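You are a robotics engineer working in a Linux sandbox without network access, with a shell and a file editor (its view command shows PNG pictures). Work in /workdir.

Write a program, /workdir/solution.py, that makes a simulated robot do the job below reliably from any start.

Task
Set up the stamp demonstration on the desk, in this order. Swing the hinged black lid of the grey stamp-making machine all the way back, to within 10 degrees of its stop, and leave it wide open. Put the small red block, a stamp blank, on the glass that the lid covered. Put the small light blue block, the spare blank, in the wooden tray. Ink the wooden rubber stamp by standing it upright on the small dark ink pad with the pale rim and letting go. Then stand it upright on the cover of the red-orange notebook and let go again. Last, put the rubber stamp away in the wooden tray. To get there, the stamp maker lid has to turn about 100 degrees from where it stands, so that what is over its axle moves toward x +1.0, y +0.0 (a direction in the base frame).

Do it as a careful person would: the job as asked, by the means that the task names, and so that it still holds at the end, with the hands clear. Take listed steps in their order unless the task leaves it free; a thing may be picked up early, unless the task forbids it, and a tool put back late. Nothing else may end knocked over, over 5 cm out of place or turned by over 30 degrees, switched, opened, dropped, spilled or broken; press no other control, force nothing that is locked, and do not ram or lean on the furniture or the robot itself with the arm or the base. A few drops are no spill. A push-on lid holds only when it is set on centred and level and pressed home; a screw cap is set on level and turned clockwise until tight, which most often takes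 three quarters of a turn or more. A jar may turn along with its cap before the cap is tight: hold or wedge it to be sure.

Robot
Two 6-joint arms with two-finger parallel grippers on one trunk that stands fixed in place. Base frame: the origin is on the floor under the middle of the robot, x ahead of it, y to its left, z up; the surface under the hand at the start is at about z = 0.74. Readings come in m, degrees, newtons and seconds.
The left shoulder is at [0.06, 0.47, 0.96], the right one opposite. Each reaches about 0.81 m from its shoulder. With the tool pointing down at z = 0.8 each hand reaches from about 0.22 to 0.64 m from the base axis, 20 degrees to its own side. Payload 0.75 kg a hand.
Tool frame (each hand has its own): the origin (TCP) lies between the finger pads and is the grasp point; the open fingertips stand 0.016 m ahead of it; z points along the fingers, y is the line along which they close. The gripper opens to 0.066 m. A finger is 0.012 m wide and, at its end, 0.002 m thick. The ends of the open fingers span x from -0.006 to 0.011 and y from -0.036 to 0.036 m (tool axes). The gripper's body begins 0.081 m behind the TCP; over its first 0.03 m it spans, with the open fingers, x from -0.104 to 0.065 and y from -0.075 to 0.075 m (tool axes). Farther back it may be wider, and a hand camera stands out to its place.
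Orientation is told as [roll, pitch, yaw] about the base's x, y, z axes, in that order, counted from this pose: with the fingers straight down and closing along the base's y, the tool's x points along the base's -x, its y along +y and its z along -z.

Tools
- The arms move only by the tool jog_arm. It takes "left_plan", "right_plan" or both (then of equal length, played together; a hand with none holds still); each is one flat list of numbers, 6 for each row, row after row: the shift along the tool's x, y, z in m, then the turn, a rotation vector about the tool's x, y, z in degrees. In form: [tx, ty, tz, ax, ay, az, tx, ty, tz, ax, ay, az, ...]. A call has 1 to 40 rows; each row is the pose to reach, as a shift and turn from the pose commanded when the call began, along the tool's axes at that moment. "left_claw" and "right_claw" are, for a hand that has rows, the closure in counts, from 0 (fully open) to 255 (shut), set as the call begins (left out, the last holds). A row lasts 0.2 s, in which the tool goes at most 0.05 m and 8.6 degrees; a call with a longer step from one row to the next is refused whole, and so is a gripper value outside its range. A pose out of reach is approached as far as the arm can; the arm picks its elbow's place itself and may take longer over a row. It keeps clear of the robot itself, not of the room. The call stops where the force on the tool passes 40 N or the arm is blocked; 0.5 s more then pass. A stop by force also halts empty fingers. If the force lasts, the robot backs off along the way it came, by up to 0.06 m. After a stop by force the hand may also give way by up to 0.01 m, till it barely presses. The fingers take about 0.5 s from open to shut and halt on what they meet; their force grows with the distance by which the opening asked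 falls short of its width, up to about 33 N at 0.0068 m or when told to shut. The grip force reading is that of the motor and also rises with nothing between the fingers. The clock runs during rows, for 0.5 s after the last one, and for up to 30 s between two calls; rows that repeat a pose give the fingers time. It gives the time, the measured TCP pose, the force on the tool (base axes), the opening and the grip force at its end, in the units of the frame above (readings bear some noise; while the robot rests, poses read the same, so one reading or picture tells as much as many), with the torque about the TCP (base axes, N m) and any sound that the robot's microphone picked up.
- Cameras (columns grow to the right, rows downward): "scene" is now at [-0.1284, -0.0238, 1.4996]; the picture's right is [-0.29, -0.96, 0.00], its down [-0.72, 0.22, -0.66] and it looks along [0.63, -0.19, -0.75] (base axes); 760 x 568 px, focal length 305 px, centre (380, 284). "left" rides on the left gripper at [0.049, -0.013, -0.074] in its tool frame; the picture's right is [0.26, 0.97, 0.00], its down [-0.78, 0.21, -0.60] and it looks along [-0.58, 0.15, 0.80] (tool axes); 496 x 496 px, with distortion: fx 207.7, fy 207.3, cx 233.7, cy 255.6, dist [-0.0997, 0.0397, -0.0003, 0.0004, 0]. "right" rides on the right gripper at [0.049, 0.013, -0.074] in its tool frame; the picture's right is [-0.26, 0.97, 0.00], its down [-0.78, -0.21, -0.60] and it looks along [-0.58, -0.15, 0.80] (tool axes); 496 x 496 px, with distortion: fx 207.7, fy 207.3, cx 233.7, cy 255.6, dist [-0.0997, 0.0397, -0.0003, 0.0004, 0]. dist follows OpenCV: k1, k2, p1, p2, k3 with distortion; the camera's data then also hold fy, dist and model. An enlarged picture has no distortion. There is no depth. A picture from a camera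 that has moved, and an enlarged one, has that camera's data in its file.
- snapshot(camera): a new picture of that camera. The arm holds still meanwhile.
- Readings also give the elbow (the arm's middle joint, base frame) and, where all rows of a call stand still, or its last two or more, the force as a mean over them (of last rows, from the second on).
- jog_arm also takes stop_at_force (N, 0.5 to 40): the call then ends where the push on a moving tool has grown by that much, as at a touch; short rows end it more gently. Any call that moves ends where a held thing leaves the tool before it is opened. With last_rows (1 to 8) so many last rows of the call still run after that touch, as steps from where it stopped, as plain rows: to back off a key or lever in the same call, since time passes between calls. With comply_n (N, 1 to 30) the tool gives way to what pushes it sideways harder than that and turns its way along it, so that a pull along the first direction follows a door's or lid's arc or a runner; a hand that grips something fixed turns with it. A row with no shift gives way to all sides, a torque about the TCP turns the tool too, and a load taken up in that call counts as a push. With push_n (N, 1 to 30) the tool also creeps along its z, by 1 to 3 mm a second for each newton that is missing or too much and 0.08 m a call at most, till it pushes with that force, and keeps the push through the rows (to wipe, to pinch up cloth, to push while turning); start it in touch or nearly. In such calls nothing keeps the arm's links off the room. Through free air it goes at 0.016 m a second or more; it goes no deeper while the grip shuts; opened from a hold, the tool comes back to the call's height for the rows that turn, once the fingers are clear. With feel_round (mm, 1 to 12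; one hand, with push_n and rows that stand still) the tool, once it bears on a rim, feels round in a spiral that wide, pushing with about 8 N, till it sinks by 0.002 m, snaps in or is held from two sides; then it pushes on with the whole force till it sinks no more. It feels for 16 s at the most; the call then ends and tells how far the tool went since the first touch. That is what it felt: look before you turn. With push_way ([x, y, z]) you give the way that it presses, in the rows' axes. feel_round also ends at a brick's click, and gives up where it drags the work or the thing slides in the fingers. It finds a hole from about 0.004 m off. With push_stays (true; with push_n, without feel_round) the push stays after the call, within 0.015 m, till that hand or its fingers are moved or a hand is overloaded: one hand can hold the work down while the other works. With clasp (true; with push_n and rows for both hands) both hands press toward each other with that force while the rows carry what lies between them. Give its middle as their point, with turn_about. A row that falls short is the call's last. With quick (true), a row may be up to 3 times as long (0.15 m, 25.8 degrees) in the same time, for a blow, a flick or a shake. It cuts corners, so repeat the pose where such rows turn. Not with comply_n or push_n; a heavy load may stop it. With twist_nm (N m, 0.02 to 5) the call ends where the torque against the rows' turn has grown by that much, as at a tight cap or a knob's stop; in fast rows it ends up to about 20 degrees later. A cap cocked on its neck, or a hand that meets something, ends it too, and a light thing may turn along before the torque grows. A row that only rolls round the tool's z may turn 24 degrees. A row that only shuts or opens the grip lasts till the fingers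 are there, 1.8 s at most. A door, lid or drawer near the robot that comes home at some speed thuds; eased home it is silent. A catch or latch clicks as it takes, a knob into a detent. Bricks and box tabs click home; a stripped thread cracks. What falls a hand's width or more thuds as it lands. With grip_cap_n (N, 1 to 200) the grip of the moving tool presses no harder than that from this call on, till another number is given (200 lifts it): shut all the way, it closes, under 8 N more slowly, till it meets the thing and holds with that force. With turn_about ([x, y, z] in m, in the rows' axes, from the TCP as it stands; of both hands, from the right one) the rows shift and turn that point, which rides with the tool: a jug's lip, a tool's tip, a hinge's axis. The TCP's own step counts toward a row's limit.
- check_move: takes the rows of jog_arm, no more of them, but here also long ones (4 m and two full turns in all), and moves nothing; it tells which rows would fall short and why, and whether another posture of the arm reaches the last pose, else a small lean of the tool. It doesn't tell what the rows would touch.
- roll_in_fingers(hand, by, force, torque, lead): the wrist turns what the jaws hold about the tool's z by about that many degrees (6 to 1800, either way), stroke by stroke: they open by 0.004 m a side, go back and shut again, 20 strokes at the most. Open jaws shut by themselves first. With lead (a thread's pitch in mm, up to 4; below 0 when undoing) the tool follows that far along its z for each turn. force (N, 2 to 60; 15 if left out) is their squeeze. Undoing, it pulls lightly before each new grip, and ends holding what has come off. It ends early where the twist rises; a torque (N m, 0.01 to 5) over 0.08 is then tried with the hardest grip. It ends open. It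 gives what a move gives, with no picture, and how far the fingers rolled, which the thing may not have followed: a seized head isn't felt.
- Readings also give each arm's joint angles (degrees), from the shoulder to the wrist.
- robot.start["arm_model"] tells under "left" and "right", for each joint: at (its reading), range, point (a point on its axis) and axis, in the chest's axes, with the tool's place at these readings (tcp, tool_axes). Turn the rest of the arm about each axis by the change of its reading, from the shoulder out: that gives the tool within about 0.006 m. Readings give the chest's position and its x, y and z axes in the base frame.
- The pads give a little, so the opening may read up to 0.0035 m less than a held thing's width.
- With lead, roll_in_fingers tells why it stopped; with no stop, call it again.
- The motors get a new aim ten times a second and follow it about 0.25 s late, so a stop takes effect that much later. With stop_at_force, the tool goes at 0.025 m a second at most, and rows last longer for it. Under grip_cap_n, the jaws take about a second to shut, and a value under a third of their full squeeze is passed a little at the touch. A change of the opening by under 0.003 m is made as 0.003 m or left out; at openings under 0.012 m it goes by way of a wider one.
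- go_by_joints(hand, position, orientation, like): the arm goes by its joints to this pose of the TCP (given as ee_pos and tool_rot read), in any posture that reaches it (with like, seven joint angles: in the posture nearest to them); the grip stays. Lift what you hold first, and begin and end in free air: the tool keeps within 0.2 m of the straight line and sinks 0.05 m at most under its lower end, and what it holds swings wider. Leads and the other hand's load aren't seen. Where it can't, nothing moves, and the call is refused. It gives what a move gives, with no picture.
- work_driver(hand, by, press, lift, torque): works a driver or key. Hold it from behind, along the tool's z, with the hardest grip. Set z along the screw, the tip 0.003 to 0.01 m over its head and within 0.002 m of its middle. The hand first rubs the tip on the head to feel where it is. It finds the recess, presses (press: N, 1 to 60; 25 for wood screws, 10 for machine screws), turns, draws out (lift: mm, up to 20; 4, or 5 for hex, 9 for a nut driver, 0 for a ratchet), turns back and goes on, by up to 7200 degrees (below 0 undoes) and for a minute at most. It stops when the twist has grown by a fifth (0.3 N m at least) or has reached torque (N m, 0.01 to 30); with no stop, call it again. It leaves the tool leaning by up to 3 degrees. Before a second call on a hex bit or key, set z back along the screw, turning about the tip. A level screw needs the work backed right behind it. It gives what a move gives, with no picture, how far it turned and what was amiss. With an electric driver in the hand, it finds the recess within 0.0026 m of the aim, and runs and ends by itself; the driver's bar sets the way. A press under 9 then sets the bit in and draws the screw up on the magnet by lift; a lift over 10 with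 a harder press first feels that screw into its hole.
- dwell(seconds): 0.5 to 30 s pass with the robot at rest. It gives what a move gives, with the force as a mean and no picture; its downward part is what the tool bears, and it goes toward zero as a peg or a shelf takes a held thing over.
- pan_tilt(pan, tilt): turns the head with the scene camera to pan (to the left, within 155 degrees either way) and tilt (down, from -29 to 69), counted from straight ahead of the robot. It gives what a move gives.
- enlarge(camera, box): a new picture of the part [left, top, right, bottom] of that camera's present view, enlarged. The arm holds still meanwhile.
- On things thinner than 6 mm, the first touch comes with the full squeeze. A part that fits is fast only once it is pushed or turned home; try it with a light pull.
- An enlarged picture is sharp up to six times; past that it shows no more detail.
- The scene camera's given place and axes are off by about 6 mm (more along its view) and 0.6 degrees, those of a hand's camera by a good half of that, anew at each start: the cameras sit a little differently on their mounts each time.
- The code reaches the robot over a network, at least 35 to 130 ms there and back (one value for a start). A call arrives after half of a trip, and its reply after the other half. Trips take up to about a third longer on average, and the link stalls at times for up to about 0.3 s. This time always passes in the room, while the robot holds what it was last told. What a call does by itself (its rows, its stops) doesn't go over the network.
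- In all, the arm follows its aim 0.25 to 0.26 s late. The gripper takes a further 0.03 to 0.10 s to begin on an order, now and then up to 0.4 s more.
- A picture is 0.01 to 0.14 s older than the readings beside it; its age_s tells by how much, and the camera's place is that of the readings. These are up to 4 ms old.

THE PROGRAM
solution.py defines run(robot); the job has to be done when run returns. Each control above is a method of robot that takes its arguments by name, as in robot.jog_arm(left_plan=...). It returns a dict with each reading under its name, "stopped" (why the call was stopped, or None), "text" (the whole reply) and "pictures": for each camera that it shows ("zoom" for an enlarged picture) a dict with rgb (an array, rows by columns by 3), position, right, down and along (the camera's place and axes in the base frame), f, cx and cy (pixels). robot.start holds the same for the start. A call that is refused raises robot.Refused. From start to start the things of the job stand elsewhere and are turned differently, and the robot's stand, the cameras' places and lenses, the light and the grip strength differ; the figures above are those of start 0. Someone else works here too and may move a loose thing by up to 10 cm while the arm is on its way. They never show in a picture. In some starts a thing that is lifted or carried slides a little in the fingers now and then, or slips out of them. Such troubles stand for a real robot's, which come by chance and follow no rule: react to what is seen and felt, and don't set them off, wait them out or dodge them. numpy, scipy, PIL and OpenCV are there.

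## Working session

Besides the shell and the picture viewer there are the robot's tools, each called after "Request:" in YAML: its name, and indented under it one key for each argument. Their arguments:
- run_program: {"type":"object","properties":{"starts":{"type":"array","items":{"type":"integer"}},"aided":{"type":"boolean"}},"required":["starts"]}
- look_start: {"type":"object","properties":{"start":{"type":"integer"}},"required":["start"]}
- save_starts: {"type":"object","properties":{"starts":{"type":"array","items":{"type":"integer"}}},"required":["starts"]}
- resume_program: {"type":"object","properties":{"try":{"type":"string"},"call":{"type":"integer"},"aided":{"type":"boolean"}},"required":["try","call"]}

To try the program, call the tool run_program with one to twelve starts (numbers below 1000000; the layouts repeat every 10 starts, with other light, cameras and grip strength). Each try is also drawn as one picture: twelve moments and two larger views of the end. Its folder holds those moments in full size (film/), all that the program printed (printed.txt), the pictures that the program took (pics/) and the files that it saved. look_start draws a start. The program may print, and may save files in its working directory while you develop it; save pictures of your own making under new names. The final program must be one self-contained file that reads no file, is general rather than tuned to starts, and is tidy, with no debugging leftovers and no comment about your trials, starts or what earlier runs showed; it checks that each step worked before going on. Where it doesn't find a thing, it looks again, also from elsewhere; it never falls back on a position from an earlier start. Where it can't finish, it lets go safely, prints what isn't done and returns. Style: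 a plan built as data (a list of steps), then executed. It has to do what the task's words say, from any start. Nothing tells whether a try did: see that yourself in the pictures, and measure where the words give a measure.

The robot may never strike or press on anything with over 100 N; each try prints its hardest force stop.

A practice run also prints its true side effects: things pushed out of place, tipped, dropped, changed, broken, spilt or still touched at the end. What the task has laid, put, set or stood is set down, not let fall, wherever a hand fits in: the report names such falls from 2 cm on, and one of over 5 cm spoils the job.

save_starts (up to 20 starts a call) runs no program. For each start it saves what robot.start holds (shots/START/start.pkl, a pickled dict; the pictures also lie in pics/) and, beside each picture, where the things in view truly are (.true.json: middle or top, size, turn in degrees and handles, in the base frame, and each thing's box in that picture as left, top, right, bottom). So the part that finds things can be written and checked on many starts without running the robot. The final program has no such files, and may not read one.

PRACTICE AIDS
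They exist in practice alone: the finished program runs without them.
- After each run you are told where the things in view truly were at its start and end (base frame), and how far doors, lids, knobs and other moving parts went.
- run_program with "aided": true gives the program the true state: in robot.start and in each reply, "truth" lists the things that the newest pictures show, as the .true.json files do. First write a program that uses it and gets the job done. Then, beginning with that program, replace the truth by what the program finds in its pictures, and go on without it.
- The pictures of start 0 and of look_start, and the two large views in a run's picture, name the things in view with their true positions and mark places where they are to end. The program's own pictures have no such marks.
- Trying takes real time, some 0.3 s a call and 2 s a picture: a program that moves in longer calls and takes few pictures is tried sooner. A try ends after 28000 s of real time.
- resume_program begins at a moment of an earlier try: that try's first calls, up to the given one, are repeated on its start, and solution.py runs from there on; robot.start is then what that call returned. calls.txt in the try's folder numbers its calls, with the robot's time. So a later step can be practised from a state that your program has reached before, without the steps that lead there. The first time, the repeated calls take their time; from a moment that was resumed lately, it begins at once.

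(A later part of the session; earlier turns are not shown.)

```bash
cd /workdir && wc -l src/* && cat src/a_geometry.py src/b_things.py
```

```text
  147 src/a_geometry.py
  191 src/b_things.py
  316 src/c_vision.py
  398 src/c_world.py
  243 src/d_planner.py
  109 src/e_motion.py
  324 src/f_steps.py
 1728 total
"""Sets up the stamp demonstration on the desk.

The job is the list of steps in PLAN.  Things are found by fitting their outlines to the
pictures; the same fits calibrate the arms and the cameras.  Poses are 4 x 4 matrices in the
base frame, lengths are in metres and angles in degrees unless a name says otherwise.
"""
import itertools
from dataclasses import dataclass

import cv2
import numpy as np
from scipy.spatial.transform import Rotation

DESK = 0.74
UP = np.array([0.0, 0.0, 1.0])


class Trouble(Exception):
    """An attempt did not work out; the step may be tried again."""


# ----------------------------------------------------------------------------- poses

def shift(x=0.0, y=0.0, z=0.0):
    pose = np.eye(4)
    pose[:3, 3] = x, y, z
    return pose


def turn(axis, degrees):
    """Turn about "x", "y" or "z"; an array of angles gives an array of poses."""
    angle = np.radians(degrees)
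    i, j = {"x": (1, 2), "y": (2, 0), "z": (0, 1)}[axis]
    pose = np.tile(np.eye(4), np.shape(angle) + (1, 1))
    pose[..., i, i] = pose[..., j, j] = np.cos(angle)
    pose[..., j, i] = np.sin(angle)
    pose[..., i, j] = -np.sin(angle)
    return pose


def nudge(step):
    """The pose for a shift and a rotation vector (radians), six numbers in all."""
    pose = shift(*step[:3])
    pose[:3, :3] = cv2.Rodrigues(np.array(step[3:], float))[0]
    return pose


def step_between(start, end):
    """The inverse of nudge: the step from one pose to another, in the axes of the first."""
    pose = invert(start) @ end
    return np.r_[pose[:3, 3], Rotation.from_matrix(pose[:3, :3]).as_rotvec()]


def invert(pose):
    return np.linalg.inv(pose)


def carry(pose, points):
    return points @ np.swapaxes(pose[..., :3, :3], -1, -2) + pose[..., None, :3, 3]


def moved(pose, vector):
    pose = pose.copy()
    pose[..., :3, 3] += vector
    return pose


def distance(a, b):
    return float(np.linalg.norm(a[:3, 3] - b[:3, 3]))


def unit(vector):
    return vector / np.linalg.norm(vector, axis=-1, keepdims=True)


def line(start, end, pace, swing=6.0):
    """Poses along the straight way to end, at most pace and swing apart."""
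    step = step_between(start, end)
    count = max(np.linalg.norm(step[:3]) / pace, np.degrees(np.linalg.norm(step[3:])) / swing)
    count = max(1, int(np.ceil(count)))
    return [start @ nudge(step * i / count) for i in range(1, count + 1)]


POINTING_DOWN = turn("y", 180)


# ----------------------------------------------------------------------------- the robot's build

SHOULDERS = {"left": shift(0.06, 0.47, 0.96), "right": shift(0.06, -0.47, 0.96)}
OTHER = {"left": "right", "right": "left"}
UPPER_ARM, FOREARM, HAND_LENGTH, ELBOW_KINK = 0.3059, 0.3, 0.1998, 11.31
FULL_GAP = 0.066

# The joints stay within these bounds, which keep the elbow bent and the wrist off its
# singular line, and cost more the nearer they come to them.
JOINT_LOW = np.array([-120.0, -70.0, 22.0, -135.0, 14.0, -163.0])
JOINT_HIGH = np.array([120.0, 65.0, 165.0, 135.0, 118.0, 163.0])
JOINT_EASE = np.array([10.0, 12.0, 22.0, 50.0, 20.0, 25.0])


def links(side, joints):
    """The poses of the elbow and of the tool."""
    q = np.moveaxis(np.asarray(joints, float), -1, 0)
    upper = SHOULDERS[side] @ turn("z", q[0]) @ turn("y", q[1] + ELBOW_KINK)
    elbow = upper @ shift(z=UPPER_ARM) @ turn("y", q[2] - ELBOW_KINK - 90)
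    wrist = elbow @ shift(FOREARM) @ turn("x", q[3]) @ turn("y", q[4]) @ turn("x", q[5])
    return elbow, wrist @ turn("y", 90) @ shift(z=HAND_LENGTH)


def joints_for(side, tool):
    """The joint angles for tool poses; NaN where they are out of reach."""
    reach = tool[..., :3, 3] - HAND_LENGTH * tool[..., :3, 2] - SHOULDERS[side][:3, 3]
    far = np.linalg.norm(reach, axis=-1)
    with np.errstate(invalid="ignore"):
        rise = np.arccos((UPPER_ARM**2 + far**2 - FOREARM**2) / (2 * UPPER_ARM * far))
        bend = np.arccos((far**2 - UPPER_ARM**2 - FOREARM**2) / (2 * UPPER_ARM * FOREARM))
    waist = np.degrees(np.arctan2(reach[..., 1], reach[..., 0]))
    shoulder = 90 - ELBOW_KINK - np.degrees(np.arcsin(reach[..., 2] / far) + rise)
    elbow = ELBOW_KINK + np.degrees(bend)
    w = turn("y", 90 - shoulder - elbow) @ turn("z", -waist) @ tool @ turn("y", -90)
    wrist = np.degrees([np.arctan2(w[..., 1, 0], -w[..., 2, 0]),
                        np.arccos(np.clip(w[..., 0, 0], -1, 1)),
                        np.arctan2(w[..., 0, 1], w[..., 0, 2])])
    return np.stack([waist, shoulder, elbow, *wrist], -1)


def strain(joints):
    """The cost of postures: 0 when comfortable, infinite when out of bounds."""
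    room = np.minimum(joints - JOINT_LOW, JOINT_HIGH - joints)
    cost = (np.clip(1 - room / JOINT_EASE, 0, None) ** 2).sum(-1)
    return np.where((room >= 0).all(-1), cost, np.inf)


def finger_balls(gap):
    """Balls (x, y, z, radius) that fill the two fingers, in the tool frame."""
    rows = [(0.0025, 0.004, 0.012, 0.004), (0.001, 0.007, 0.002, 0.005), (0, 0.010, -0.009, 0.007),
            (0, 0.013, -0.023, 0.010), (0, 0.015, -0.042, 0.013), (0, 0.013, -0.064, 0.014)]
    return np.array([(middle + i * half, j * (gap / 2 + radius - 0.001), z, radius)
                     for middle, half, z, radius in rows for i in (-1, 1) for j in (-1, 1)])


HAND_BALLS = np.array(
    [(x, y, -0.096, 0.017) for x in (-0.016, 0.016) for y in (-0.061, -0.037, -0.012, 0.012, 0.037, 0.061)]
    + [(0.049, y, -0.076, 0.017) for y in (-0.013, 0.013)]
    + [(-0.088, 0, -0.122, 0.032), (-0.045, 0, -0.125, 0.028), (0, 0, -0.135, 0.032),
       (0, 0, -0.17, 0.036), (0, 0, -0.2, 0.036)])
FOREARM_BALLS = np.array([(x, 0, 0, 0.04) for x in np.linspace(0.05, 0.26, 5)])


# ----------------------------------------------------------------------------- the things

@dataclass
class Solid:
    """A box that the arms keep clear of; one that is not opaque is just a margin."""
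    pose: np.ndarray
    half: np.ndarray
    opaque: bool = True

    @classmethod
    def spanning(cls, xs, ys, zs, opaque=True):
        low, high = np.transpose([xs, ys, zs])
        return cls(shift(*(low + high) / 2), (high - low) / 2, opaque)

    def at(self, pose):
        return Solid(pose @ self.pose, self.half, self.opaque)

    def gap_to(self, points):
        out = np.abs((points - self.pose[:3, 3]) @ self.pose[:3, :3]) - self.half
        return np.linalg.norm(np.maximum(out, 0), axis=-1) + np.minimum(out.max(-1), 0)

    def corners(self):
        return carry(self.pose, box_points(*np.c_[-self.half, self.half]))


def box_points(xs, ys, zs, rounding=0.0):
    """Points whose hull is a box, with rounded edges if asked."""
    low, high = np.transpose([xs, ys, zs])
    signs = np.array(list(itertools.product((-1, 1), repeat=3)))
    bulges = unit(np.array(list(itertools.product((0.0, 1.0), repeat=3))[1:]))
    reach = (high - low) / 2 - rounding + rounding * bulges
    return np.unique(((low + high) / 2 + signs[:, None] * reach).reshape(-1, 3), axis=0)


def lathe_points(*profile):
    """Points whose hull is the solid turned from (radius, height) pairs."""
    angles = np.radians(np.arange(0, 360, 22.5))
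    return np.array([(r * np.cos(a), r * np.sin(a), z) for r, z in profile for a in angles])


def both(half):
    return -half, half


@dataclass
class Patch:
    """A piece of a thing that shows in one colour: a union of convex hulls."""
    colour: str
    hulls: list
    facing: tuple = None


@dataclass
class Thing:
    """A thing's build, in a frame whose origin is the middle of its foot."""
    patches: list
    solids: list
    symmetry: int = 180
    least_slant: float = 0.25
    coloured: bool = True

    def rests(self):
        """The poses in which it can lie on a level top, the upright one first."""
        return [np.eye(4)]

    def rest_near(self, pose):
        return max(self.rests(), key=lambda rest: rest[2, :3] @ pose[2, :3])

    def corners(self, pose):
        return carry(pose, np.vstack([solid.corners() for solid in self.solids]))


class Portable(Thing):
    """A thing that is carried, and may therefore fall."""
    tumbles = ()

    def rests(self):
        rests = [np.eye(4)]
        for tumble in self.tumbles:
            corners = self.corners(tumble)
            middle = (corners.min(0) + corners.max(0)) / 2
            rests.append(moved(tumble, -np.r_[middle[:2], corners[:, 2].min()]))
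        return rests


class Blank(Portable):
    tumbles = turn("x", 90), turn("x", 180), turn("y", 90)
    width, release = 0.034, 0.052
    balls = np.array([(x, y, z, 0.008) for x in (-0.024, -0.008, 0.008, 0.024)
                      for y in both(0.01) for z in (0.008, 0.03)])

    def __init__(self, colour):
        super().__init__([Patch(colour, [box_points(both(0.031), both(0.017), (0.008, 0.038), 0.005)])],
                         [Solid.spanning(both(0.031), both(0.017), (0, 0.038))])

    def grasps(self, pose):
        """(tool pose in the blank's frame, cost): across its narrow sides, leaning if need be."""
        rest = self.rest_near(pose)
        height = self.corners(rest)[:, 2].max() - 0.013
        return [(invert(rest) @ shift(z=height + abs(lean) * 1.5e-4) @ turn("z", flip + skew) @ turn("x", lean)
                 @ turn("y", pitch) @ POINTING_DOWN,
                 (pitch / 60) ** 2 + (lean / 15) ** 2 + (skew / 14) ** 2)
                for flip in (0, 180) for pitch in range(-50, 51, 10)
                for lean in (0, -8, 8, -16, 16, -24, 24) for skew in (0, -10, 10)]

    def stance(self, pose):
        """The rest in which it is set down: a block may stay on the face on which it lay."""
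        return self.rest_near(pose)


class Stamp(Portable):
    tumbles = turn("x", 93), turn("y", 90), turn("y", 112)
    width, release = 0.026, FULL_GAP
    balls = np.array([(x, y, 0.009, 0.009) for x in (-0.024, -0.008, 0.008, 0.024) for y in both(0.009)]
                     + [(0, 0, 0.06, 0.015)])

    def __init__(self):
        super().__init__(
            [Patch("brown", [box_points(both(0.032), both(0.017), (0.004, 0.022), 0.003),
                             lathe_points((0.007, 0.022), (0.008, 0.045)),
                             lathe_points((0.008, 0.045), (0.015, 0.06), (0.011, 0.074))])],
            [Solid.spanning(both(0.032), both(0.017), (0, 0.022)),
             Solid.spanning(both(0.013), both(0.013), (0.022, 0.074))])

    def grasps(self, pose):
        """(tool pose in the stamp's frame, cost): on its knob, from any side; well above the desk."""
        knob = moved(shift(z=0.058), pose[2, :3] * (0.006 if pose[2, 2] < 0.5 else 0))
        return [(knob @ turn("z", around) @ turn("y", pitch) @ POINTING_DOWN, (pitch / 50) ** 2)
                for around in range(0, 360, 15) for pitch in range(-70, 71, 10)]

    def stance(self, pose):
        return np.eye(4)


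# The stamp maker's front faces its own -x.  The lid is given in the machine's frame when shut.
HINGE = shift(0.093, 0, 0.15)
LID_STOP = 100.0
LID_BAR = shift(-0.085, 0, 0.129)
LID_INSIDE = shift(0.0, 0, 0.143)
GLASS = shift(0.009, 0, 0.092)
LID_SOLIDS = [Solid.spanning((-0.057, 0.093), both(0.07), (0.143, 0.15)),
              Solid.spanning((-0.057, -0.052), both(0.07), (0.092, 0.15)),
              Solid.spanning((-0.057, 0.093), (-0.07, -0.065), (0.092, 0.15)),
              Solid.spanning((-0.057, 0.093), (0.065, 0.07), (0.092, 0.15))]
LID_HANDLE = Solid.spanning((-0.091, -0.057), both(0.042), (0.123, 0.135), opaque=False)
LID_PATCHES = [Patch("darker", [box_points((-0.057, 0.093), both(0.07), (0.092, 0.15))]),
               Patch("darker", [box_points((-0.057, 0.093), both(0.07), (0.092, 0.092))], (0, 0, -1))]
LID_FRONT = [Patch("darker", [box_points((-0.057, -0.057), both(0.07), (0.092, 0.15))], (-1, 0, 0))]
GLASS_HALF = np.array([0.049, 0.0545])
GLASS_PATCH = Patch("lighter", [carry(GLASS, box_points(*map(both, GLASS_HALF), (0, 0)))], (0, 0, 1))
TRAY_INSIDE, TRAY_FLOOR = np.array([0.094, 0.0415]), 0.005
PAD, PAD_TOP = np.array([0.0425, 0.03]), 0.015
COVER, COVER_TOP = np.array([0.045, 0.07]), 0.008

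THINGS = {
    "stamp maker": Thing(
        [Patch("yellow", [box_points((-0.098, -0.082), (-0.101, -0.075), (0.091, 0.098), 0.001)]),
         Patch("lighter", [box_points((0.004, 0.054), (0.076, 0.107), (0.0905, 0.0905))], (0, 0, 1)),
         Patch("lighter", [box_points((-0.12, -0.12), (-0.011, 0.099), (0.0195, 0.032))], (-1, 0, 0)),
         Patch("darker", [box_points((-0.12, -0.12), (-0.0935, -0.0277), (0.047, 0.072))], (-1, 0, 0))],
        [Solid.spanning(both(0.12), both(0.11), (0, 0.09)),
         Solid.spanning((0.093, 0.11), both(0.07), (0.09, 0.15)),
         Solid.spanning((-0.102, -0.078), (-0.105, -0.071), (0.09, 0.104), opaque=False),
         Solid.spanning((0.0, 0.05), (0.078, 0.106), (0.09, 0.13), opaque=False)],
        symmetry=360),
    "red blank": Blank("red"),
    "blue blank": Blank("blue"),
    "rubber stamp": Stamp(),
    "tray": Thing(
        [Patch("tan", [box_points(both(0.1), both(0.0475), (0, 0.025), 0.002)])],
        [Solid.spanning(both(0.1), ys, (0, 0.025)) for ys in ((-0.0475, -0.0415), (0.0415, 0.0475))]
        + [Solid.spanning(xs, both(0.0475), (0, 0.025)) for xs in ((-0.1, -0.094), (0.094, 0.1))]),
    "ink pad": Thing(
        [Patch(colour, [box_points(both(0.0385), both(0.026), (PAD_TOP, PAD_TOP))], (0, 0, 1))
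         for colour in ("darker", "rimmed")],
        [Solid.spanning(both(0.0425), both(0.03), (0, PAD_TOP))],
        least_slant=0.55, coloured=False),
    "notebook": Thing(
        [Patch("orange", [box_points(both(COVER[0]), both(COVER[1]), (0.007, COVER_TOP))])],
        [Solid.spanning(both(COVER[0]), both(COVER[1]), (0, COVER_TOP))]),
}
SURE_FIRST = ["notebook", "tray", "stamp maker", "red blank", "rubber stamp", "blue blank", "ink pad"]
TOPS = [("stamp maker", GLASS, GLASS_HALF),
        ("stamp maker", shift(z=0.09), np.array([0.12, 0.11])),
        ("ink pad", shift(z=PAD_TOP), PAD),
        ("notebook", shift(z=COVER_TOP), COVER),
        ("tray", shift(z=TRAY_FLOOR), TRAY_INSIDE)]
DESK_SOLID = Solid.spanning((0.0, 1.5), (-1.0, 1.5), (DESK - 0.1, DESK))
ROBOT_BOARD = Solid.spanning((-0.3, 0.18), both(0.62), (DESK, 0.84))
```

```bash
cd /workdir && cat src/c_vision.py
```

```text
# ----------------------------------------------------------------------------- seeing

# colour: (hue, its leeway, the chroma below which it counts as faint)
HUES = {"red": (25, 6, 12), "orange": (37, 5, 12), "brown": (50, 5, 10), "tan": (58, 6, 10),
        "yellow": (68, 6, 10), "blue": (-132, 14, 5)}
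BODY_IN_VIEW = 0.87  # below this part of its height, a hand's picture shows the gripper's body


class View:
    """A picture without distortion, its colours measured against the picture's own greys."""

    def __init__(self, picture):
        self.read_pose = shift(*picture["position"])
        axes = np.column_stack([picture["right"], picture["down"], picture["along"]])
        self.read_pose[:3, :3] = Rotation.from_matrix(axes).as_matrix()
        self.focal, self.centre = picture["f"], np.array([picture["cx"], picture["cy"]], float)
        rgb = picture["rgb"].astype(np.float32)
        self.valid = np.ones(rgb.shape[:2], np.float32)
        if "dist" in picture:
            self.valid[int(BODY_IN_VIEW * len(rgb)):] = 0
            rgb = self.straighten(rgb, picture)
        self.valid = cv2.erode(self.valid, np.ones((7, 7)), borderValue=0)
        red, green, blue = cv2.split(cv2.GaussianBlur(rgb, (0, 0), 0.7))
        self.light = (red + green + blue) / 3
        self.tint = self.against_grey(red - green + 1j * ((red + green) / 2 - blue))
        self.tones = {}

    def straighten(self, rgb, picture, border=25):
        lens = np.array([[self.focal, 0, picture["cx"]], [0, picture["fy"], picture["cy"]], [0, 0, 1]])
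        self.centre = self.centre + border
        plain = np.array([[self.focal, 0, self.centre[0]], [0, self.focal, self.centre[1]], [0, 0, 1]])
        size = (rgb.shape[1] + 2 * border, rgb.shape[0] + 2 * border)
        maps = cv2.initUndistortRectifyMap(lens, np.array(picture["dist"]), None, plain, size, cv2.CV_32FC1)
        self.valid = cv2.remap(self.valid, *maps, cv2.INTER_NEAREST)
        return cv2.remap(rgb, *maps, cv2.INTER_CUBIC, borderMode=cv2.BORDER_REPLICATE)

    def against_grey(self, tint):
        """Take off the colour cast, which changes with brightness."""
        light, sample = self.light[::4, ::4].ravel() / 255, tint[::4, ::4].ravel()
        grey = np.abs(sample + 3 + 8j) < 30
        for leeway in (15, 9, 6):
            curve = np.polyfit(light[grey], sample[grey], 2)
            grey = np.abs(sample - np.polyval(curve, light)) < leeway
        return tint - np.polyval(curve, np.clip(self.light / 255, *np.percentile(light[grey], (1, 99))))

    def tone(self, colour):
        """An image that is higher inside a patch of that colour than around it."""
        if colour not in self.tones:
            if colour in HUES:
                hue, leeway, faint = HUES[colour]
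                tint = self.tint * np.exp(-1j * np.radians(hue))
                off = np.maximum(np.abs(tint.imag) - 1, 0) / np.maximum(tint.real, 1e-3)
                tone = np.maximum(tint.real, 0) / (1 + np.minimum(off / np.radians(leeway), 99) ** 4)
                if colour == "blue":
                    # Beside warm colours, its shaded sides look merely grey.
                    tone += np.clip(0.3 * tint.real, -2 * faint, 0)
            elif colour == "rimmed":
                # Only what is thin and pale counts.
                ground = cv2.morphologyEx(self.light, cv2.MORPH_OPEN, np.ones((13, 13)))
                tone = -60 * (self.light + 10) / (ground + 10)
            else:
                tone = self.light if colour == "lighter" else -self.light
            self.tones[colour] = tone.astype(np.float32)
        return self.tones[colour]

    def contrast(self, colour, inner, outer):
        """How clearly tones inside and outside make an edge of that colour, from 0 to 1."""
        step, level = inner - outer, np.abs(inner) + np.abs(outer)
        if colour in HUES:
            return np.clip(step / (level + HUES[colour][2]) / 0.55, 0, 1)
        return np.interp(step / (level + 20), (0, 0.04, 0.13, 0.35), (0, 0.3, 0.65, 1))

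    def pixels(self, points):
        """Where points of the camera's frame show."""
        return self.centre + self.focal * points[..., :2] / np.maximum(points[..., 2:], 1e-3)

    def shows(self, pixels):
        return read_at(self.valid, pixels) > 0.5


def read_at(image, pixels):
    spots = np.clip(pixels, -9, 9999).astype(np.float32).reshape(-1, pixels.shape[-2], 2)
    return cv2.remap(image, spots, None, cv2.INTER_LINEAR).reshape(pixels.shape[:-1])


@dataclass
class Screen:
    """What may hide a thing from a camera: boxes, and balls for the arms (base frame)."""
    camera: np.ndarray
    solids: list
    balls: np.ndarray

    def rays(self, points):
        rays = points @ self.camera[:3, :3].T
        return unit(rays), np.linalg.norm(rays, axis=1)

    def behind_arms(self, points):
        """Which of these points of the camera's frame an arm hides."""
        (rays, length), centres = self.rays(points), self.balls[:, :3] - self.camera[:3, 3]
        along = rays @ centres.T
        miss = (centres**2).sum(1) - along**2 - self.balls[:, 3] ** 2
        return ((miss < 0) & (along > 0) & (along < length[:, None] + 0.004)).any(1)

    def behind_things(self, points):
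        (rays, length), eye = self.rays(points), self.camera[:3, 3]
        hidden = np.zeros(len(points), bool)
        for solid in self.solids:
            axes = solid.pose[:3, :3]
            start, way = (eye - solid.pose[:3, 3]) @ axes, rays @ axes + 1e-12
            cuts = (np.array([-1, 1])[:, None, None] * (solid.half - 0.001) - start) / way
            enter, leave = cuts.min(0).max(1), cuts.max(0).min(1)
            hidden |= (enter < leave) & (enter > 0) & (enter < length - 0.003)
        return hidden


def hull_edge(view, pose, hull, count):
    """Points evenly along the outline of a hull, and the outline's outward normals."""
    flat = view.pixels(carry(pose, hull))
    ring = cv2.convexHull(flat.astype(np.float32), returnPoints=False)[:, 0]
    sides = flat[np.roll(ring, -1)] - flat[ring]
    lengths = np.linalg.norm(sides, axis=1) + 1e-9
    normals = sides[:, ::-1] * (1, -1) / lengths[:, None]
    ends = np.cumsum(lengths)
    count = int(np.clip(ends[-1] / 3, 1, count))
    marks = (np.arange(count) + 0.5) * ends[-1] / count
    side = np.searchsorted(ends, marks)
    rest = ((ends[side] - marks) / lengths[side])[:, None]
    points = hull[ring][side] * rest + hull[np.roll(ring, -1)][side] * (1 - rest)
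    return points, normals[side], (normals, (normals * flat[ring]).sum(1))


@dataclass
class Outline:
    """The part of a thing's outline that a camera should see; points are in the thing's frame.

    Of the whole outline, framed is the part in the picture and clear of the arms, and share
    the part that no other thing hides either.
    """
    points: np.ndarray
    normals: np.ndarray
    colours: np.ndarray
    share: float
    framed: float

    @classmethod
    def of(cls, view, expected, patches, screen, step=np.zeros(6), count=70):
        """The outline of the patches, a step away from their expected pose in the camera's frame."""
        pose = expected @ nudge(step)
        points, normals, colours, total, framed = [np.zeros((0, 3))], [np.zeros((0, 2))], [], 1, 0
        for patch in patches:
            seen = carry(pose, patch.hulls[0])
            if seen[:, 2].min() < 0.015:
                total += count
                continue
            if patch.facing is not None and unit(seen.mean(0)) @ pose[:3, :3] @ patch.facing > -0.2:
                continue
            edges = [hull_edge(view, pose, hull, count) for hull in patch.hulls]
            for own, (spots, outward, _) in enumerate(edges):
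                seen = carry(pose, spots)
                flat = view.pixels(seen)
                keep = np.ones(len(spots), bool)
                for other, (_, _, (sides, levels)) in enumerate(edges):
                    if other != own:
                        keep &= (flat @ sides.T - levels).max(1) > 1.5
                total += keep.sum()
                keep &= view.shows(flat) & ~screen.behind_arms(seen)
                framed += keep.sum()
                keep &= ~screen.behind_things(carry(expected, spots))
                points.append(spots[keep])
                normals.append(outward[keep])
                colours += [patch.colour] * keep.sum()
        return cls(np.vstack(points), np.vstack(normals), np.array(colours), len(colours) / total, framed / total)

    def usable(self):
        return len(self.points) >= 14 and self.share >= 0.2

    def best_shift(self, view, pixels, radius):
        """(score, shift in pixels) at which the outline lies best on the picture's edges."""
        stride = max(1.0, radius / 12)
        steps = np.arange(-12, 13)[np.abs(np.arange(-12, 13)) * stride <= radius + 0.5] * stride
        shifts = np.stack(np.meshgrid(steps, steps), -1).reshape(-1, 1, 2)
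        score = np.zeros(len(shifts))
        for colour in set(self.colours):
            own = self.colours == colour
            spots, across = pixels[own] + shifts, self.normals[own] * (1.2 + 0.6 * stride)
            tone = view.tone(colour)
            edge = view.contrast(colour, read_at(tone, spots - across), read_at(tone, spots + across))
            score += (edge * view.shows(spots)).sum(1) / len(pixels)
        best = np.argmax(score * (1 - 0.1 * (shifts[:, 0] ** 2).sum(1) / radius**2))
        return score[best], shifts[best, 0]

    def edges(self, view, pixels, radius):
        """For each point, the nearest good edge along its normal: (pixel, clearness)."""
        marks = np.arange(-2 * int(radius) - 6, 2 * int(radius) + 7) / 2
        spots = pixels[:, None] + marks[:, None] * self.normals[:, None]
        found, clear = np.zeros(len(pixels)), np.zeros(len(pixels))
        for colour in set(self.colours):
            own = self.colours == colour
            tone = read_at(view.tone(colour), spots[own])
            slope = tone[:, 2:-6] + tone[:, 3:-5] - tone[:, 5:-3] - tone[:, 6:-2]
            before, at, after = slope[:, :-2], slope[:, 1:-1], slope[:, 2:]
            edge = view.contrast(colour, tone[:, :-10], tone[:, 10:]) * (at >= before) * (at >= after)
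            edge *= (at > 0.3 * (tone[:, :-10] - tone[:, 10:])) * view.shows(spots[own][:, 5:-5])
            pick = np.arange(own.sum()), (edge * np.exp(-0.7 * (marks[5:-5] / radius) ** 2)).argmax(1)
            bend = np.minimum(before[pick] - 2 * at[pick] + after[pick], -1e-6)
            found[own] = marks[5:-5][pick[1]] + 0.25 * np.clip((before - after)[pick] / bend, -1, 1)
            clear[own] = edge[pick]
        return pixels + found[:, None] * self.normals, clear


def pixel_slopes(view, pose, points):
    """How the pixels of points move with a nudge of the pose: n x 2 x 6."""
    seen = carry(pose, points)
    by_point = np.concatenate([np.tile(np.eye(2), (len(seen), 1, 1)), -seen[:, :2, None] / seen[:, 2:, None]], 2)
    by_point = view.focal / seen[:, 2:, None] * by_point @ pose[:3, :3]
    return np.concatenate([by_point, np.cross(points[:, None], by_point)], 2)


@dataclass
class Fit:
    """A thing's pose in a picture, as a step from the expected one."""
    step: np.ndarray
    spread: np.ndarray
    support: float
    clearness: float
    share: float
    framed: float
    surprise: float


def fit_outline(view, pose, spread, patches, screen, aligned=False):
    """Fit the patches to the picture, from an expected pose (camera frame) and its covariance.

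    A pose that is aligned already lies about right on the picture, however uncertain it is.
    """
    outline = Outline.of(view, pose, patches, screen)
    if not outline.usable():
        return None
    slopes = pixel_slopes(view, pose, outline.points)
    doubt = np.sqrt(np.einsum("nij,jk,nik->n", slopes, spread, slopes).mean())
    pixels = view.pixels(carry(pose, outline.points))
    if aligned:
        doubt = min(doubt, 0.13 * np.sqrt(pixels.var(0).sum()))
    _, offset = outline.best_shift(view, pixels, np.clip(2.5 * doubt, 3, 45))
    pixel = max(1.0, 0.0007 * view.focal / np.linalg.norm(pose[:3, 3]))

    # The seventh unknown is how far blur moves all edges outward, in pixels.
    prior = np.diag(np.full(7, 1 / 0.35**2))
    prior[:6, :6] = np.linalg.inv(spread)
    step = np.zeros(7)
    for radius in np.clip(doubt * np.array([1.0, 0.7, 0.4, 0.2, 0, 0]), 2.5 * pixel, 14 * pixel):
        found, clear = outline.edges(view, pixels + offset, radius)
        weight = (clear > 0.3) * clear * min(1, 16 / len(clear)) / (0.6 * pixel) ** 2
        miss = ((found - pixels - offset) * outline.normals).sum(1)
        for _ in range(3):
            trust = weight / (1 + (miss / (0.45 * radius)) ** 2) ** 2
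            now = pose @ nudge(step[:6])
            slopes = np.einsum("ni,nij->nj", outline.normals, pixel_slopes(view, now, outline.points))
            slopes = np.c_[slopes, np.ones(len(slopes))]
            miss = ((found - view.pixels(carry(now, outline.points))) * outline.normals).sum(1) - step[6]
            sureness = prior + slopes.T @ (slopes * trust[:, None])
            change = np.linalg.solve(sureness, slopes.T @ (trust * miss) - prior @ step)
            step, miss = step + change, miss - slopes @ change
        support = np.mean((clear > 0.3) * np.exp(-0.5 * (miss / (1.2 * pixel)) ** 4))
        outline, offset = Outline.of(view, pose, patches, screen, step[:6]), 0
        if not outline.usable():
            return None
        pixels = view.pixels(carry(pose @ nudge(step[:6]), outline.points))
    return Fit(step[:6], np.linalg.inv(sureness)[:6, :6], support, clear.mean(), outline.share,
               outline.framed, step @ prior @ step)


CELL = 0.002


def level_grid(height, cell):
    """Points in rows and columns all over the desk, at that height."""
    xs, ys = np.meshgrid(np.arange(0.12, 0.88, cell), np.arange(-0.62, 0.5, cell))
    return np.stack([xs, ys, np.full_like(xs, height)], -1)


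def peaks(merit, least):
    """The indices of the local peaks, the highest first."""
    tops = (merit > least) & (merit == cv2.dilate(merit, np.ones((9, 9))))
    return tuple(np.argwhere(tops)[np.argsort(-merit[tops])].T)


def blobs(view, screen, colour, size, height):
    """Places on a level plane where the picture has a spot of that colour and size, the best first."""
    places = level_grid(height, 2 * CELL)
    pixels = view.pixels(carry(invert(screen.camera), places))
    tone, shown = read_at(view.tone(colour), pixels), view.shows(pixels).astype(np.float32)
    near, wide = (cv2.GaussianBlur(tone * shown, (0, 0), size * k / CELL)
                  / (cv2.GaussianBlur(shown, (0, 0), size * k / CELL) + 1e-6) for k in (0.15, 0.4))
    return places[peaks((near - wide) / HUES[colour][2] * shown, 0.25)]


def pale_frames(view, screen, half, height):
    """Poses on a level plane at which a thin pale line frames a plain rectangle, the best first."""
    places = level_grid(height, CELL)
    seen = carry(invert(screen.camera), places)
    pixels, few = view.pixels(seen), seen[::3, ::3].reshape(-1, 3)
    free = ~(screen.behind_arms(few) | screen.behind_things(few)).reshape(seen[::3, ::3].shape[:2])
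    shown = view.shows(pixels) * cv2.resize(free.astype(np.float32), seen.shape[1::-1])
    light = np.log(np.maximum(read_at(view.light, pixels), 0) + 10)
    lines = np.minimum(cv2.morphologyEx(light, cv2.MORPH_TOPHAT, np.ones((7, 7))) / 0.25, 1) * shown
    spots = np.stack(np.meshgrid(*[np.arange(-26, 27) * CELL] * 2), -1)
    angles, merits = np.arange(0, 180, 6), []
    for angle in angles:
        outside = (np.abs(spots @ turn("z", angle)[:2, :2]) - half).max(-1)
        rim, inside = (part / part.sum() for part in (np.exp(-(outside / 0.002 - 1) ** 2), outside < -0.004))
        merits.append(cv2.filter2D(lines, -1, rim - inside) / np.maximum(cv2.filter2D(shown, -1, rim), 0.55))
    best = peaks(np.max(merits, 0), 0.12)
    return moved(turn("z", angles[np.argmax(merits, 0)[best]]), places[best])
```

```bash
cd /workdir && cat src/c_world.py
```

```text
# ----------------------------------------------------------------------------- what is known

def variances(shifts, turns):
    """A covariance for a nudge, from its spread in metres and in degrees."""
    return np.diag(np.r_[np.broadcast_to(shifts, 3), np.radians(np.broadcast_to(turns, 3))] ** 2)


HEAD_ERROR = variances((0.004, 0.004, 0.007), 0.5)
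MOUNT_ERROR = variances(0.0025, 0.35)
JOINT_ERROR = np.diag(np.radians([1.5, 1.5, 1.5, 3.5, 2.0, 2.0]) ** 2)
HAND_PLAY = variances(0.002, 0.5)
IN_FINGERS = variances((0.003, 0.0015, 0.003), (3, 7, 3))


def on_surface(pose, shifts, degrees, lean=0.3):
    """The covariance of a thing that rests on a level surface, in its own axes."""
    axes = np.kron(np.eye(2), pose[:3, :3])
    return axes.T @ variances((shifts, shifts, 0.0003 + 0.0003 * lean), (lean, lean, degrees)) @ axes


def has_moved(before, now):
    step = step_between(before, now)
    return np.linalg.norm(step[:3]) > 0.015 or np.linalg.norm(step[3:]) > np.radians(15)


def lies_over(top, half, point):
    return (np.abs(carry(invert(top), point[None])[0, :2]) < half).all()


def in_good_view(view, screen, name, place):
    """Whether a thing at that place is near enough, and seen steeply enough, to be judged."""
    ray = screen.camera[:3, 3] - place
    far = np.linalg.norm(ray)
    return far / view.focal < 0.0022 and ray[2] / far > THINGS[name].least_slant


def convincing(thing, fit):
    """Whether a fit is good enough to take it for a thing whose place was not known."""
    if fit is None or fit.share < 0.35 or fit.surprise > 20:
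        return False
    if thing.coloured:
        return fit.support > 0.68 + 0.35 * (1 - fit.share)
    return fit.framed > 0.85 and fit.support > 0.75 and fit.clearness > 0.62


def in_fingers(pose):
    """The covariance, in its own axes, of a thing that may have slid from that pose in the tool."""
    axes = np.kron(np.eye(2), pose[:3, :3].T)
    axes[:3, 3:] = pose[:3, :3].T @ np.cross(np.eye(3), pose[:3, 3]).T
    return axes @ IN_FINGERS @ axes.T


class World:
    """The things' poses and the errors of arms and cameras, kept in one Kalman filter.

    Each entry of the state has six numbers: joint offsets (radians) or a nudge of a pose.
    A held thing's pose is kept in the frame of the tool that holds it.
    """

    def __init__(self, robot):
        self.robot, self.readings = robot, robot.start
        errors = {"scene": HEAD_ERROR}
        for side in SHOULDERS:
            errors.update({side: MOUNT_ERROR, f"{side} joints": JOINT_ERROR, f"{side} play": HAND_PLAY})
        self.slot = {key: slice(6 * i, 6 * i + 6) for i, key in enumerate([*errors, *THINGS])}
        self.state = np.zeros(6 * len(self.slot))
        self.spread = np.zeros((len(self.state), len(self.state)))
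        for key, error in errors.items():
            self.forget(key, error)
        self.poses, self.holder, self.lid = {}, {}, 0.0
        self.lost = {}  # where things were last seen that may have fallen since
        self.head = View(robot.start["pictures"]["scene"])
        self.last_look = {side: self.read_tool(side) for side in SHOULDERS}
        self.mounts = {side: invert(self.read_tool(side)) @ View(robot.start["pictures"][side]).read_pose
                       for side in SHOULDERS}

    def forget(self, key, spread):
        slot = self.slot[key]
        self.spread[slot, :] = self.spread[:, slot] = self.state[slot] = 0
        self.spread[slot, slot] = spread

    def loosen(self, key, spread):
        self.spread[self.slot[key], self.slot[key]] += spread

    # the arms

    def read_tool(self, side):
        pose = shift(*self.readings[f"{side}_ee_pos"])
        pose[:3, :3] = Rotation.from_euler("xyz", self.readings[f"{side}_tool_rot"], degrees=True).as_matrix()
        return pose @ POINTING_DOWN

    def true_tool(self, side, reading, state):
        joints = joints_for(side, reading) + np.degrees(state[self.slot[f"{side} joints"]])
        return links(side, joints)[1] @ nudge(state[self.slot[f"{side} play"]])

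    def tool(self, side):
        return self.true_tool(side, self.read_tool(side), self.state)

    def read_joints_for(self, side, tools):
        """What the arm's joints read when its tool truly has these poses."""
        joints = joints_for(side, tools @ invert(nudge(self.state[self.slot[f"{side} play"]])))
        if np.isnan(joints).any():
            raise Trouble(f"out of the {side} arm's reach")
        return joints - np.degrees(self.state[self.slot[f"{side} joints"]])

    def arm_balls(self, side):
        tool = self.tool(side)
        fingers = finger_balls(self.readings[f"{side}_finger_gap"])
        fingers = np.vstack([fingers, fingers * (0, 1, 1, 1)]) + (0, 0, 0, 0.002)
        elbow = links(side, joints_for(side, tool))[0]
        return [np.c_[carry(pose, balls[:, :3]), balls[:, 3]]
                for pose, balls in ((tool, fingers), (tool, HAND_BALLS), (elbow, FOREARM_BALLS))]

    # the things

    def pose(self, name):
        return self.tool(self.holder[name]) @ self.poses[name] if name in self.holder else self.poses[name]

    def stance(self, name):
        return THINGS[name].stance(self.pose(name))

    def held_by(self, side):
        return next((name for name, holder in self.holder.items() if holder == side), None)

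    def take_hold(self, name, side):
        self.poses[name] = invert(self.tool(side)) @ self.poses[name]
        self.holder[name] = side
        self.lost.pop(name, None)
        self.forget(name, in_fingers(self.poses[name]))

    def let_go(self, name):
        """The thing is taken to settle on whatever lies under it."""
        rest = THINGS[name].rest_near(self.pose(name))
        foot = self.pose(name) @ invert(rest)
        del self.holder[name]
        heading = np.degrees(np.arctan2(foot[1, 0], foot[0, 0]))
        self.poses[name] = shift(*foot[:2, 3], self.level_under(name, foot[:3, 3])) @ turn("z", heading) @ rest
        self.forget(name, on_surface(self.poses[name], 0.004, 6))

    def lose(self, name):
        self.lost[name] = np.r_[self.pose(name)[:2, 3], DESK + 0.02]
        self.holder.pop(name, None)
        del self.poses[name]

    def layout(self):
        return {name: pose for name, pose in self.poses.items() if name not in self.holder}

    def confirm(self, layout):
        """Make sure that the things are still as they were when a move was planned."""
        for name, pose in self.layout().items():
            if name not in layout or has_moved(layout[name], pose):
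                raise Trouble(f"the {name} has been moved")

    def lid_pose(self, angle):
        return self.poses["stamp maker"] @ HINGE @ turn("y", angle) @ invert(HINGE)

    def solids(self, *but):
        solids = [solid.at(self.pose(name)) for name in self.poses if name not in but
                  for solid in THINGS[name].solids]
        if "stamp maker" in self.poses and "lid" not in but:
            solids += [solid.at(self.lid_pose(self.lid)) for solid in LID_SOLIDS + [LID_HANDLE]]
        return solids

    def obstacles(self, name, pose):
        """The solids around a thing at that pose, and those that lie no higher than its foot."""
        foot = THINGS[name].corners(pose)[:, 2].min()
        around, below = [], []
        for solid in [DESK_SOLID, ROBOT_BOARD] + self.solids(name):
            (below if solid.corners()[:, 2].max() < foot + 0.004 else around).append(solid)
        return around, below

    def tops(self, but):
        """(pose, half size) of the level tops of the things, the highest first."""
        return [(self.poses[name] @ pose, half) for name, pose, half in TOPS if name in self.poses and name != but]

    def surfaces(self, name):
        """The tops on which the thing may rest."""
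        desk = [(shift(z=DESK), np.array([np.inf, np.inf]))]
        return self.tops(name) + desk if isinstance(THINGS[name], Portable) else desk

    def level_under(self, name, point):
        return next(top[2, 3] for top, half in self.surfaces(name) if lies_over(top, half, point))

    def patches(self, name):
        if name != "stamp maker":
            return THINGS[name].patches
        return THINGS[name].patches + (LID_FRONT if self.lid == 0 else [GLASS_PATCH])

    # looking

    def look(self, side, *wanted):
        """Look with a hand's camera."""
        return self.observe(side, View(self.robot.snapshot(camera=side)["pictures"][side]), wanted)

    def close_up(self, point, half):
        """An enlarged picture of the head's camera that shows this much around a point."""
        seen = carry(invert(self.head.read_pose), np.array([point]))[0]
        size = np.array(self.head.valid.shape[::-1])
        reach = np.minimum(self.head.focal * half / seen[2] * size / size[1], size / 2)
        middle = np.clip(self.head.pixels(seen), reach, size - reach)
        box = np.r_[middle - reach, middle + reach].round().astype(int).tolist()
        return View(self.robot.enlarge(camera="scene", box=box)["pictures"]["zoom"])

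    def glance(self, point, *wanted, half=0.2):
        """Look at a place with the head's camera."""
        return self.observe("scene", self.close_up(point, half), wanted)

    def measure_lid(self):
        """Find the angle at which the lid's outline lies best on the head's picture."""
        view = self.close_up((self.poses["stamp maker"] @ HINGE)[:3, 3], 0.23)
        self.observe("scene", view)
        screen = self.screen("scene", view, "lid")
        angles, scores = np.arange(0.0, LID_STOP + 6), []
        for angle in angles:
            pose = invert(screen.camera) @ self.lid_pose(angle)
            patches = LID_PATCHES + (LID_FRONT if angle < 45 else [])
            outline = Outline.of(view, pose, patches, screen, count=200)
            pixels = view.pixels(carry(pose, outline.points))
            scores.append(outline.best_shift(view, pixels, 1)[0] if outline.usable() else 0)
        print("lid scores", np.round(scores[::10], 2), np.round(scores[84:], 2), "best", angles[np.argmax(scores)], max(scores), self.truth_lid())  # DEV
        if max(scores) < 0.3:
            raise Trouble("the lid is not to be seen")
        self.lid = angles[np.argmax(scores)]
        return self.lid

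    def camera_pose(self, camera, view, state):
        error = nudge(state[self.slot[camera]])
        if camera == "scene":
            return view.read_pose @ error
        mount = self.mounts[camera]
        return self.true_tool(camera, view.read_pose @ invert(mount), state) @ mount @ error

    def screen(self, camera, view, name):
        own = () if name == "stamp maker" else (name,)
        solids = [solid for solid in [ROBOT_BOARD.at(shift(0.004))] + self.solids(*own) if solid.opaque]
        balls = [part for side in SHOULDERS for part in self.arm_balls(side)[:1 if side == camera else 3]]
        return Screen(self.camera_pose(camera, view, self.state), solids, np.vstack(balls))

    def expect(self, camera, view, name, pose):
        """The thing's pose in the camera's frame, and how that changes with the state."""
        def seen(state):
            own = pose @ nudge(state[self.slot[name]])
            if self.holder.get(name) == camera:
                return invert(self.mounts[camera] @ nudge(state[self.slot[camera]])) @ own
            if name in self.holder:
                own = self.true_tool(self.holder[name], self.read_tool(self.holder[name]), state) @ own
            return invert(self.camera_pose(camera, view, state)) @ own

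        expected, slopes = seen(self.state), np.zeros((6, len(self.state)))
        for key, slot in self.slot.items():
            if key == name or key.split()[0] in (camera, self.holder.get(name)):
                for i in range(slot.start, slot.stop):
                    state = self.state.copy()
                    state[i] += 1e-5
                    slopes[:, i] = step_between(expected, seen(state)) / 1e-5
        return expected, slopes

    def learn(self, slopes, expected_spread, fit):
        gain = self.spread @ slopes.T @ np.linalg.inv(expected_spread)
        self.state += gain @ fit.step
        self.spread -= gain @ (expected_spread - fit.spread) @ gain.T
        for name in self.poses:
            self.poses[name] = self.poses[name] @ nudge(self.state[self.slot[name]])
            self.state[self.slot[name]] = 0

    def track(self, camera, view, name):
        """Refine a thing's pose.  True if it is there, False if it is not, None if that does not show."""
        screen, patches = self.screen(camera, view, name), self.patches(name)
        if not Outline.of(view, invert(screen.camera) @ self.pose(name), patches, screen).usable():
            return None
        if not in_good_view(view, screen, name, self.pose(name)[:3, 3]):
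            return None
        expected, slopes = self.expect(camera, view, name, self.poses[name])
        spread = slopes @ self.spread @ slopes.T + variances(0.0004, 0.3)
        fit = fit_outline(view, expected, spread, patches, screen)
        self.note(camera, view, name, expected, fit)  # DEV
        if fit is None:
            return None
        movable = name != "stamp maker"
        trust = fit.support if fit.surprise < (14 if movable else 30) else 0
        if movable and trust < 0.8:
            pose = self.poses[name]
            slack = 8 * in_fingers(pose) if name in self.holder else on_surface(pose, 0.02, 8)
            refit = fit_outline(view, expected, spread + slack, patches, screen)
            if convincing(THINGS[name], refit) and refit.support > trust + 0.12:
                self.note(camera, view, name + " (refit)", expected, refit)  # DEV
                self.loosen(name, slack)
                fit, spread, trust = refit, spread + slack, refit.support
        if trust > 0.55:
            self.learn(slopes, spread, fit)
            return True
        return False if trust < 0.3 and fit.share > 0.4 else None

    def stances(self, name):
        """The turns in which a thing may be found on a level top."""
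        upright, *others = THINGS[name].rests()
        stances = [turn("z", angle) @ upright for angle in range(0, THINGS[name].symmetry, 12)]
        if name in self.lost:
            stances += [turn("z", angle) @ rest for rest in others for angle in range(0, 360, 15)]
        return stances

    def guesses_by_colour(self, view, screen, name, plausible):
        """Poses at which the picture may show the thing, the likeliest first."""
        eye, to_camera = screen.camera[:3, 3], invert(screen.camera)
        patch = THINGS[name].patches[0]
        mark = np.vstack(patch.hulls)
        size, middle = np.ptp(mark, axis=0)[:2].mean(), (mark.min(0) + mark.max(0)) / 2
        places = []
        for blob in blobs(view, screen, patch.colour, size, DESK + middle[2]):
            for top, half in self.surfaces(name):
                spot = eye + (blob - eye) * (top[2, 3] + middle[2] - eye[2]) / (blob - eye)[2]
                if lies_over(top, half, spot):
                    places += [(spot - eye, top[2, 3])] if plausible(spot) else []
                    break
        guesses = []
        for (ray, level), stance in itertools.product(places[:5], self.stances(name)):
            pose = moved(stance, level * UP)
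            centre = carry(pose, middle[None])[0]
            pose = moved(pose, eye + ray * (centre[2] - eye[2]) / ray[2] - centre)
            outline = Outline.of(view, to_camera @ pose, self.patches(name), screen, count=36)
            if outline.usable():
                pixels = view.pixels(carry(to_camera @ pose, outline.points))
                score, offset = outline.best_shift(view, pixels, 0.3 * size * view.focal / np.linalg.norm(ray))
                aside = screen.camera[:3, :2] @ offset / view.focal * (ray @ screen.camera[:3, 2])
                aside -= (ray + aside) * aside[2] / (ray + aside)[2]
                guesses.append((score * outline.share ** 0.3, moved(pose, aside)))
        guesses = [pose for score, pose in sorted(guesses, key=lambda guess: -guess[0]) if score > 0.25]
        return guesses[:18 if name in self.lost else 6]

    def guesses_by_rim(self, view, screen, name, plausible):
        """Poses on the bare desk at which the picture may show the thing's pale rim."""
        corner = THINGS[name].patches[0].hulls[0].max(0)
        return [pose @ shift(z=-corner[2]) for pose in pale_frames(view, screen, corner[:2], DESK + corner[2])
                if plausible(pose[:3, 3])
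                and not any(lies_over(top, half + 0.02, pose[:3, 3]) for top, half in self.tops(name))][:14]

    def search(self, camera, view, name, near=None):
        """Look for a thing all over the picture, or near a point; True if it was found."""
        thing, screen, best = THINGS[name], self.screen(camera, view, name), None
        lean = 7 if name in self.lost and isinstance(thing, Portable) else 0.3

        def plausible(spot):
            return (in_good_view(view, screen, name, spot)
                    and (near is None or np.linalg.norm((spot - near)[:2]) < 0.16)
                    and all(solid.gap_to(spot) > 0 for solid in screen.solids))

        guesses = self.guesses_by_colour if thing.coloured else self.guesses_by_rim
        for pose in guesses(view, screen, name, plausible):
            expected, slopes = self.expect(camera, view, name, pose)
            loose, others = on_surface(pose, 0.02, 10, lean), slopes.copy()
            others[:, self.slot[name]] = 0
            spread = others @ self.spread @ others.T + loose + variances(0.0004, 0.3)
            fit = fit_outline(view, expected, spread, self.patches(name), screen, aligned=True)
            if convincing(thing, fit):
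                merit = fit.support + 0.2 * fit.share - 0.005 * fit.surprise
                if best is None or merit > best[0]:
                    best = merit, pose, loose, slopes, spread, fit
        self.note(camera, view, name + " (search)", best and self.expect(camera, view, name, best[1])[0], best and best[5])  # DEV
        if best is None:
            return False
        _, self.poses[name], loose, slopes, spread, fit = best
        self.forget(name, loose)
        self.learn(slopes, spread, fit)
        return True

    def observe(self, camera, view, wanted=()):
        """Bring all that the picture shows up to date; gives what track gave for each thing."""
        if camera in SHOULDERS:
            self.allow_play(camera)
        found = {}
        for name in THINGS:
            if name in self.holder:
                self.loosen(name, in_fingers(self.poses[name]))
            elif name in self.poses and name != "stamp maker":
                self.loosen(name, on_surface(self.poses[name], 0.0005, 0.5))
        for name in sorted(self.poses, key=SURE_FIRST.index):
            found[name] = self.track(camera, view, name)
        for name in SURE_FIRST:
            if name in self.holder or found.get(name):
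                continue
            if name not in self.poses:
                found[name] = self.search(camera, view, name) or None
            elif name in wanted or found[name] is False and name != "stamp maker":
                found[name] = self.search(camera, view, name, self.poses[name][:3, 3]) or found[name]
        return found

    def allow_play(self, side):
        """The farther an arm has gone since its last look, the less its play is known."""
        step = step_between(self.last_look[side], self.read_tool(side))
        self.last_look[side] = self.read_tool(side)
        kept = np.exp(-0.05 - np.linalg.norm(step[:3]) / 0.15 - np.linalg.norm(step[3:]) / 0.7)
        slot = self.slot[f"{side} play"]
        self.state[slot] *= kept
        self.spread[slot, :] *= kept
        self.spread[:, slot] *= kept
        self.loosen(f"{side} play", (1 - kept**2) * HAND_PLAY)
```

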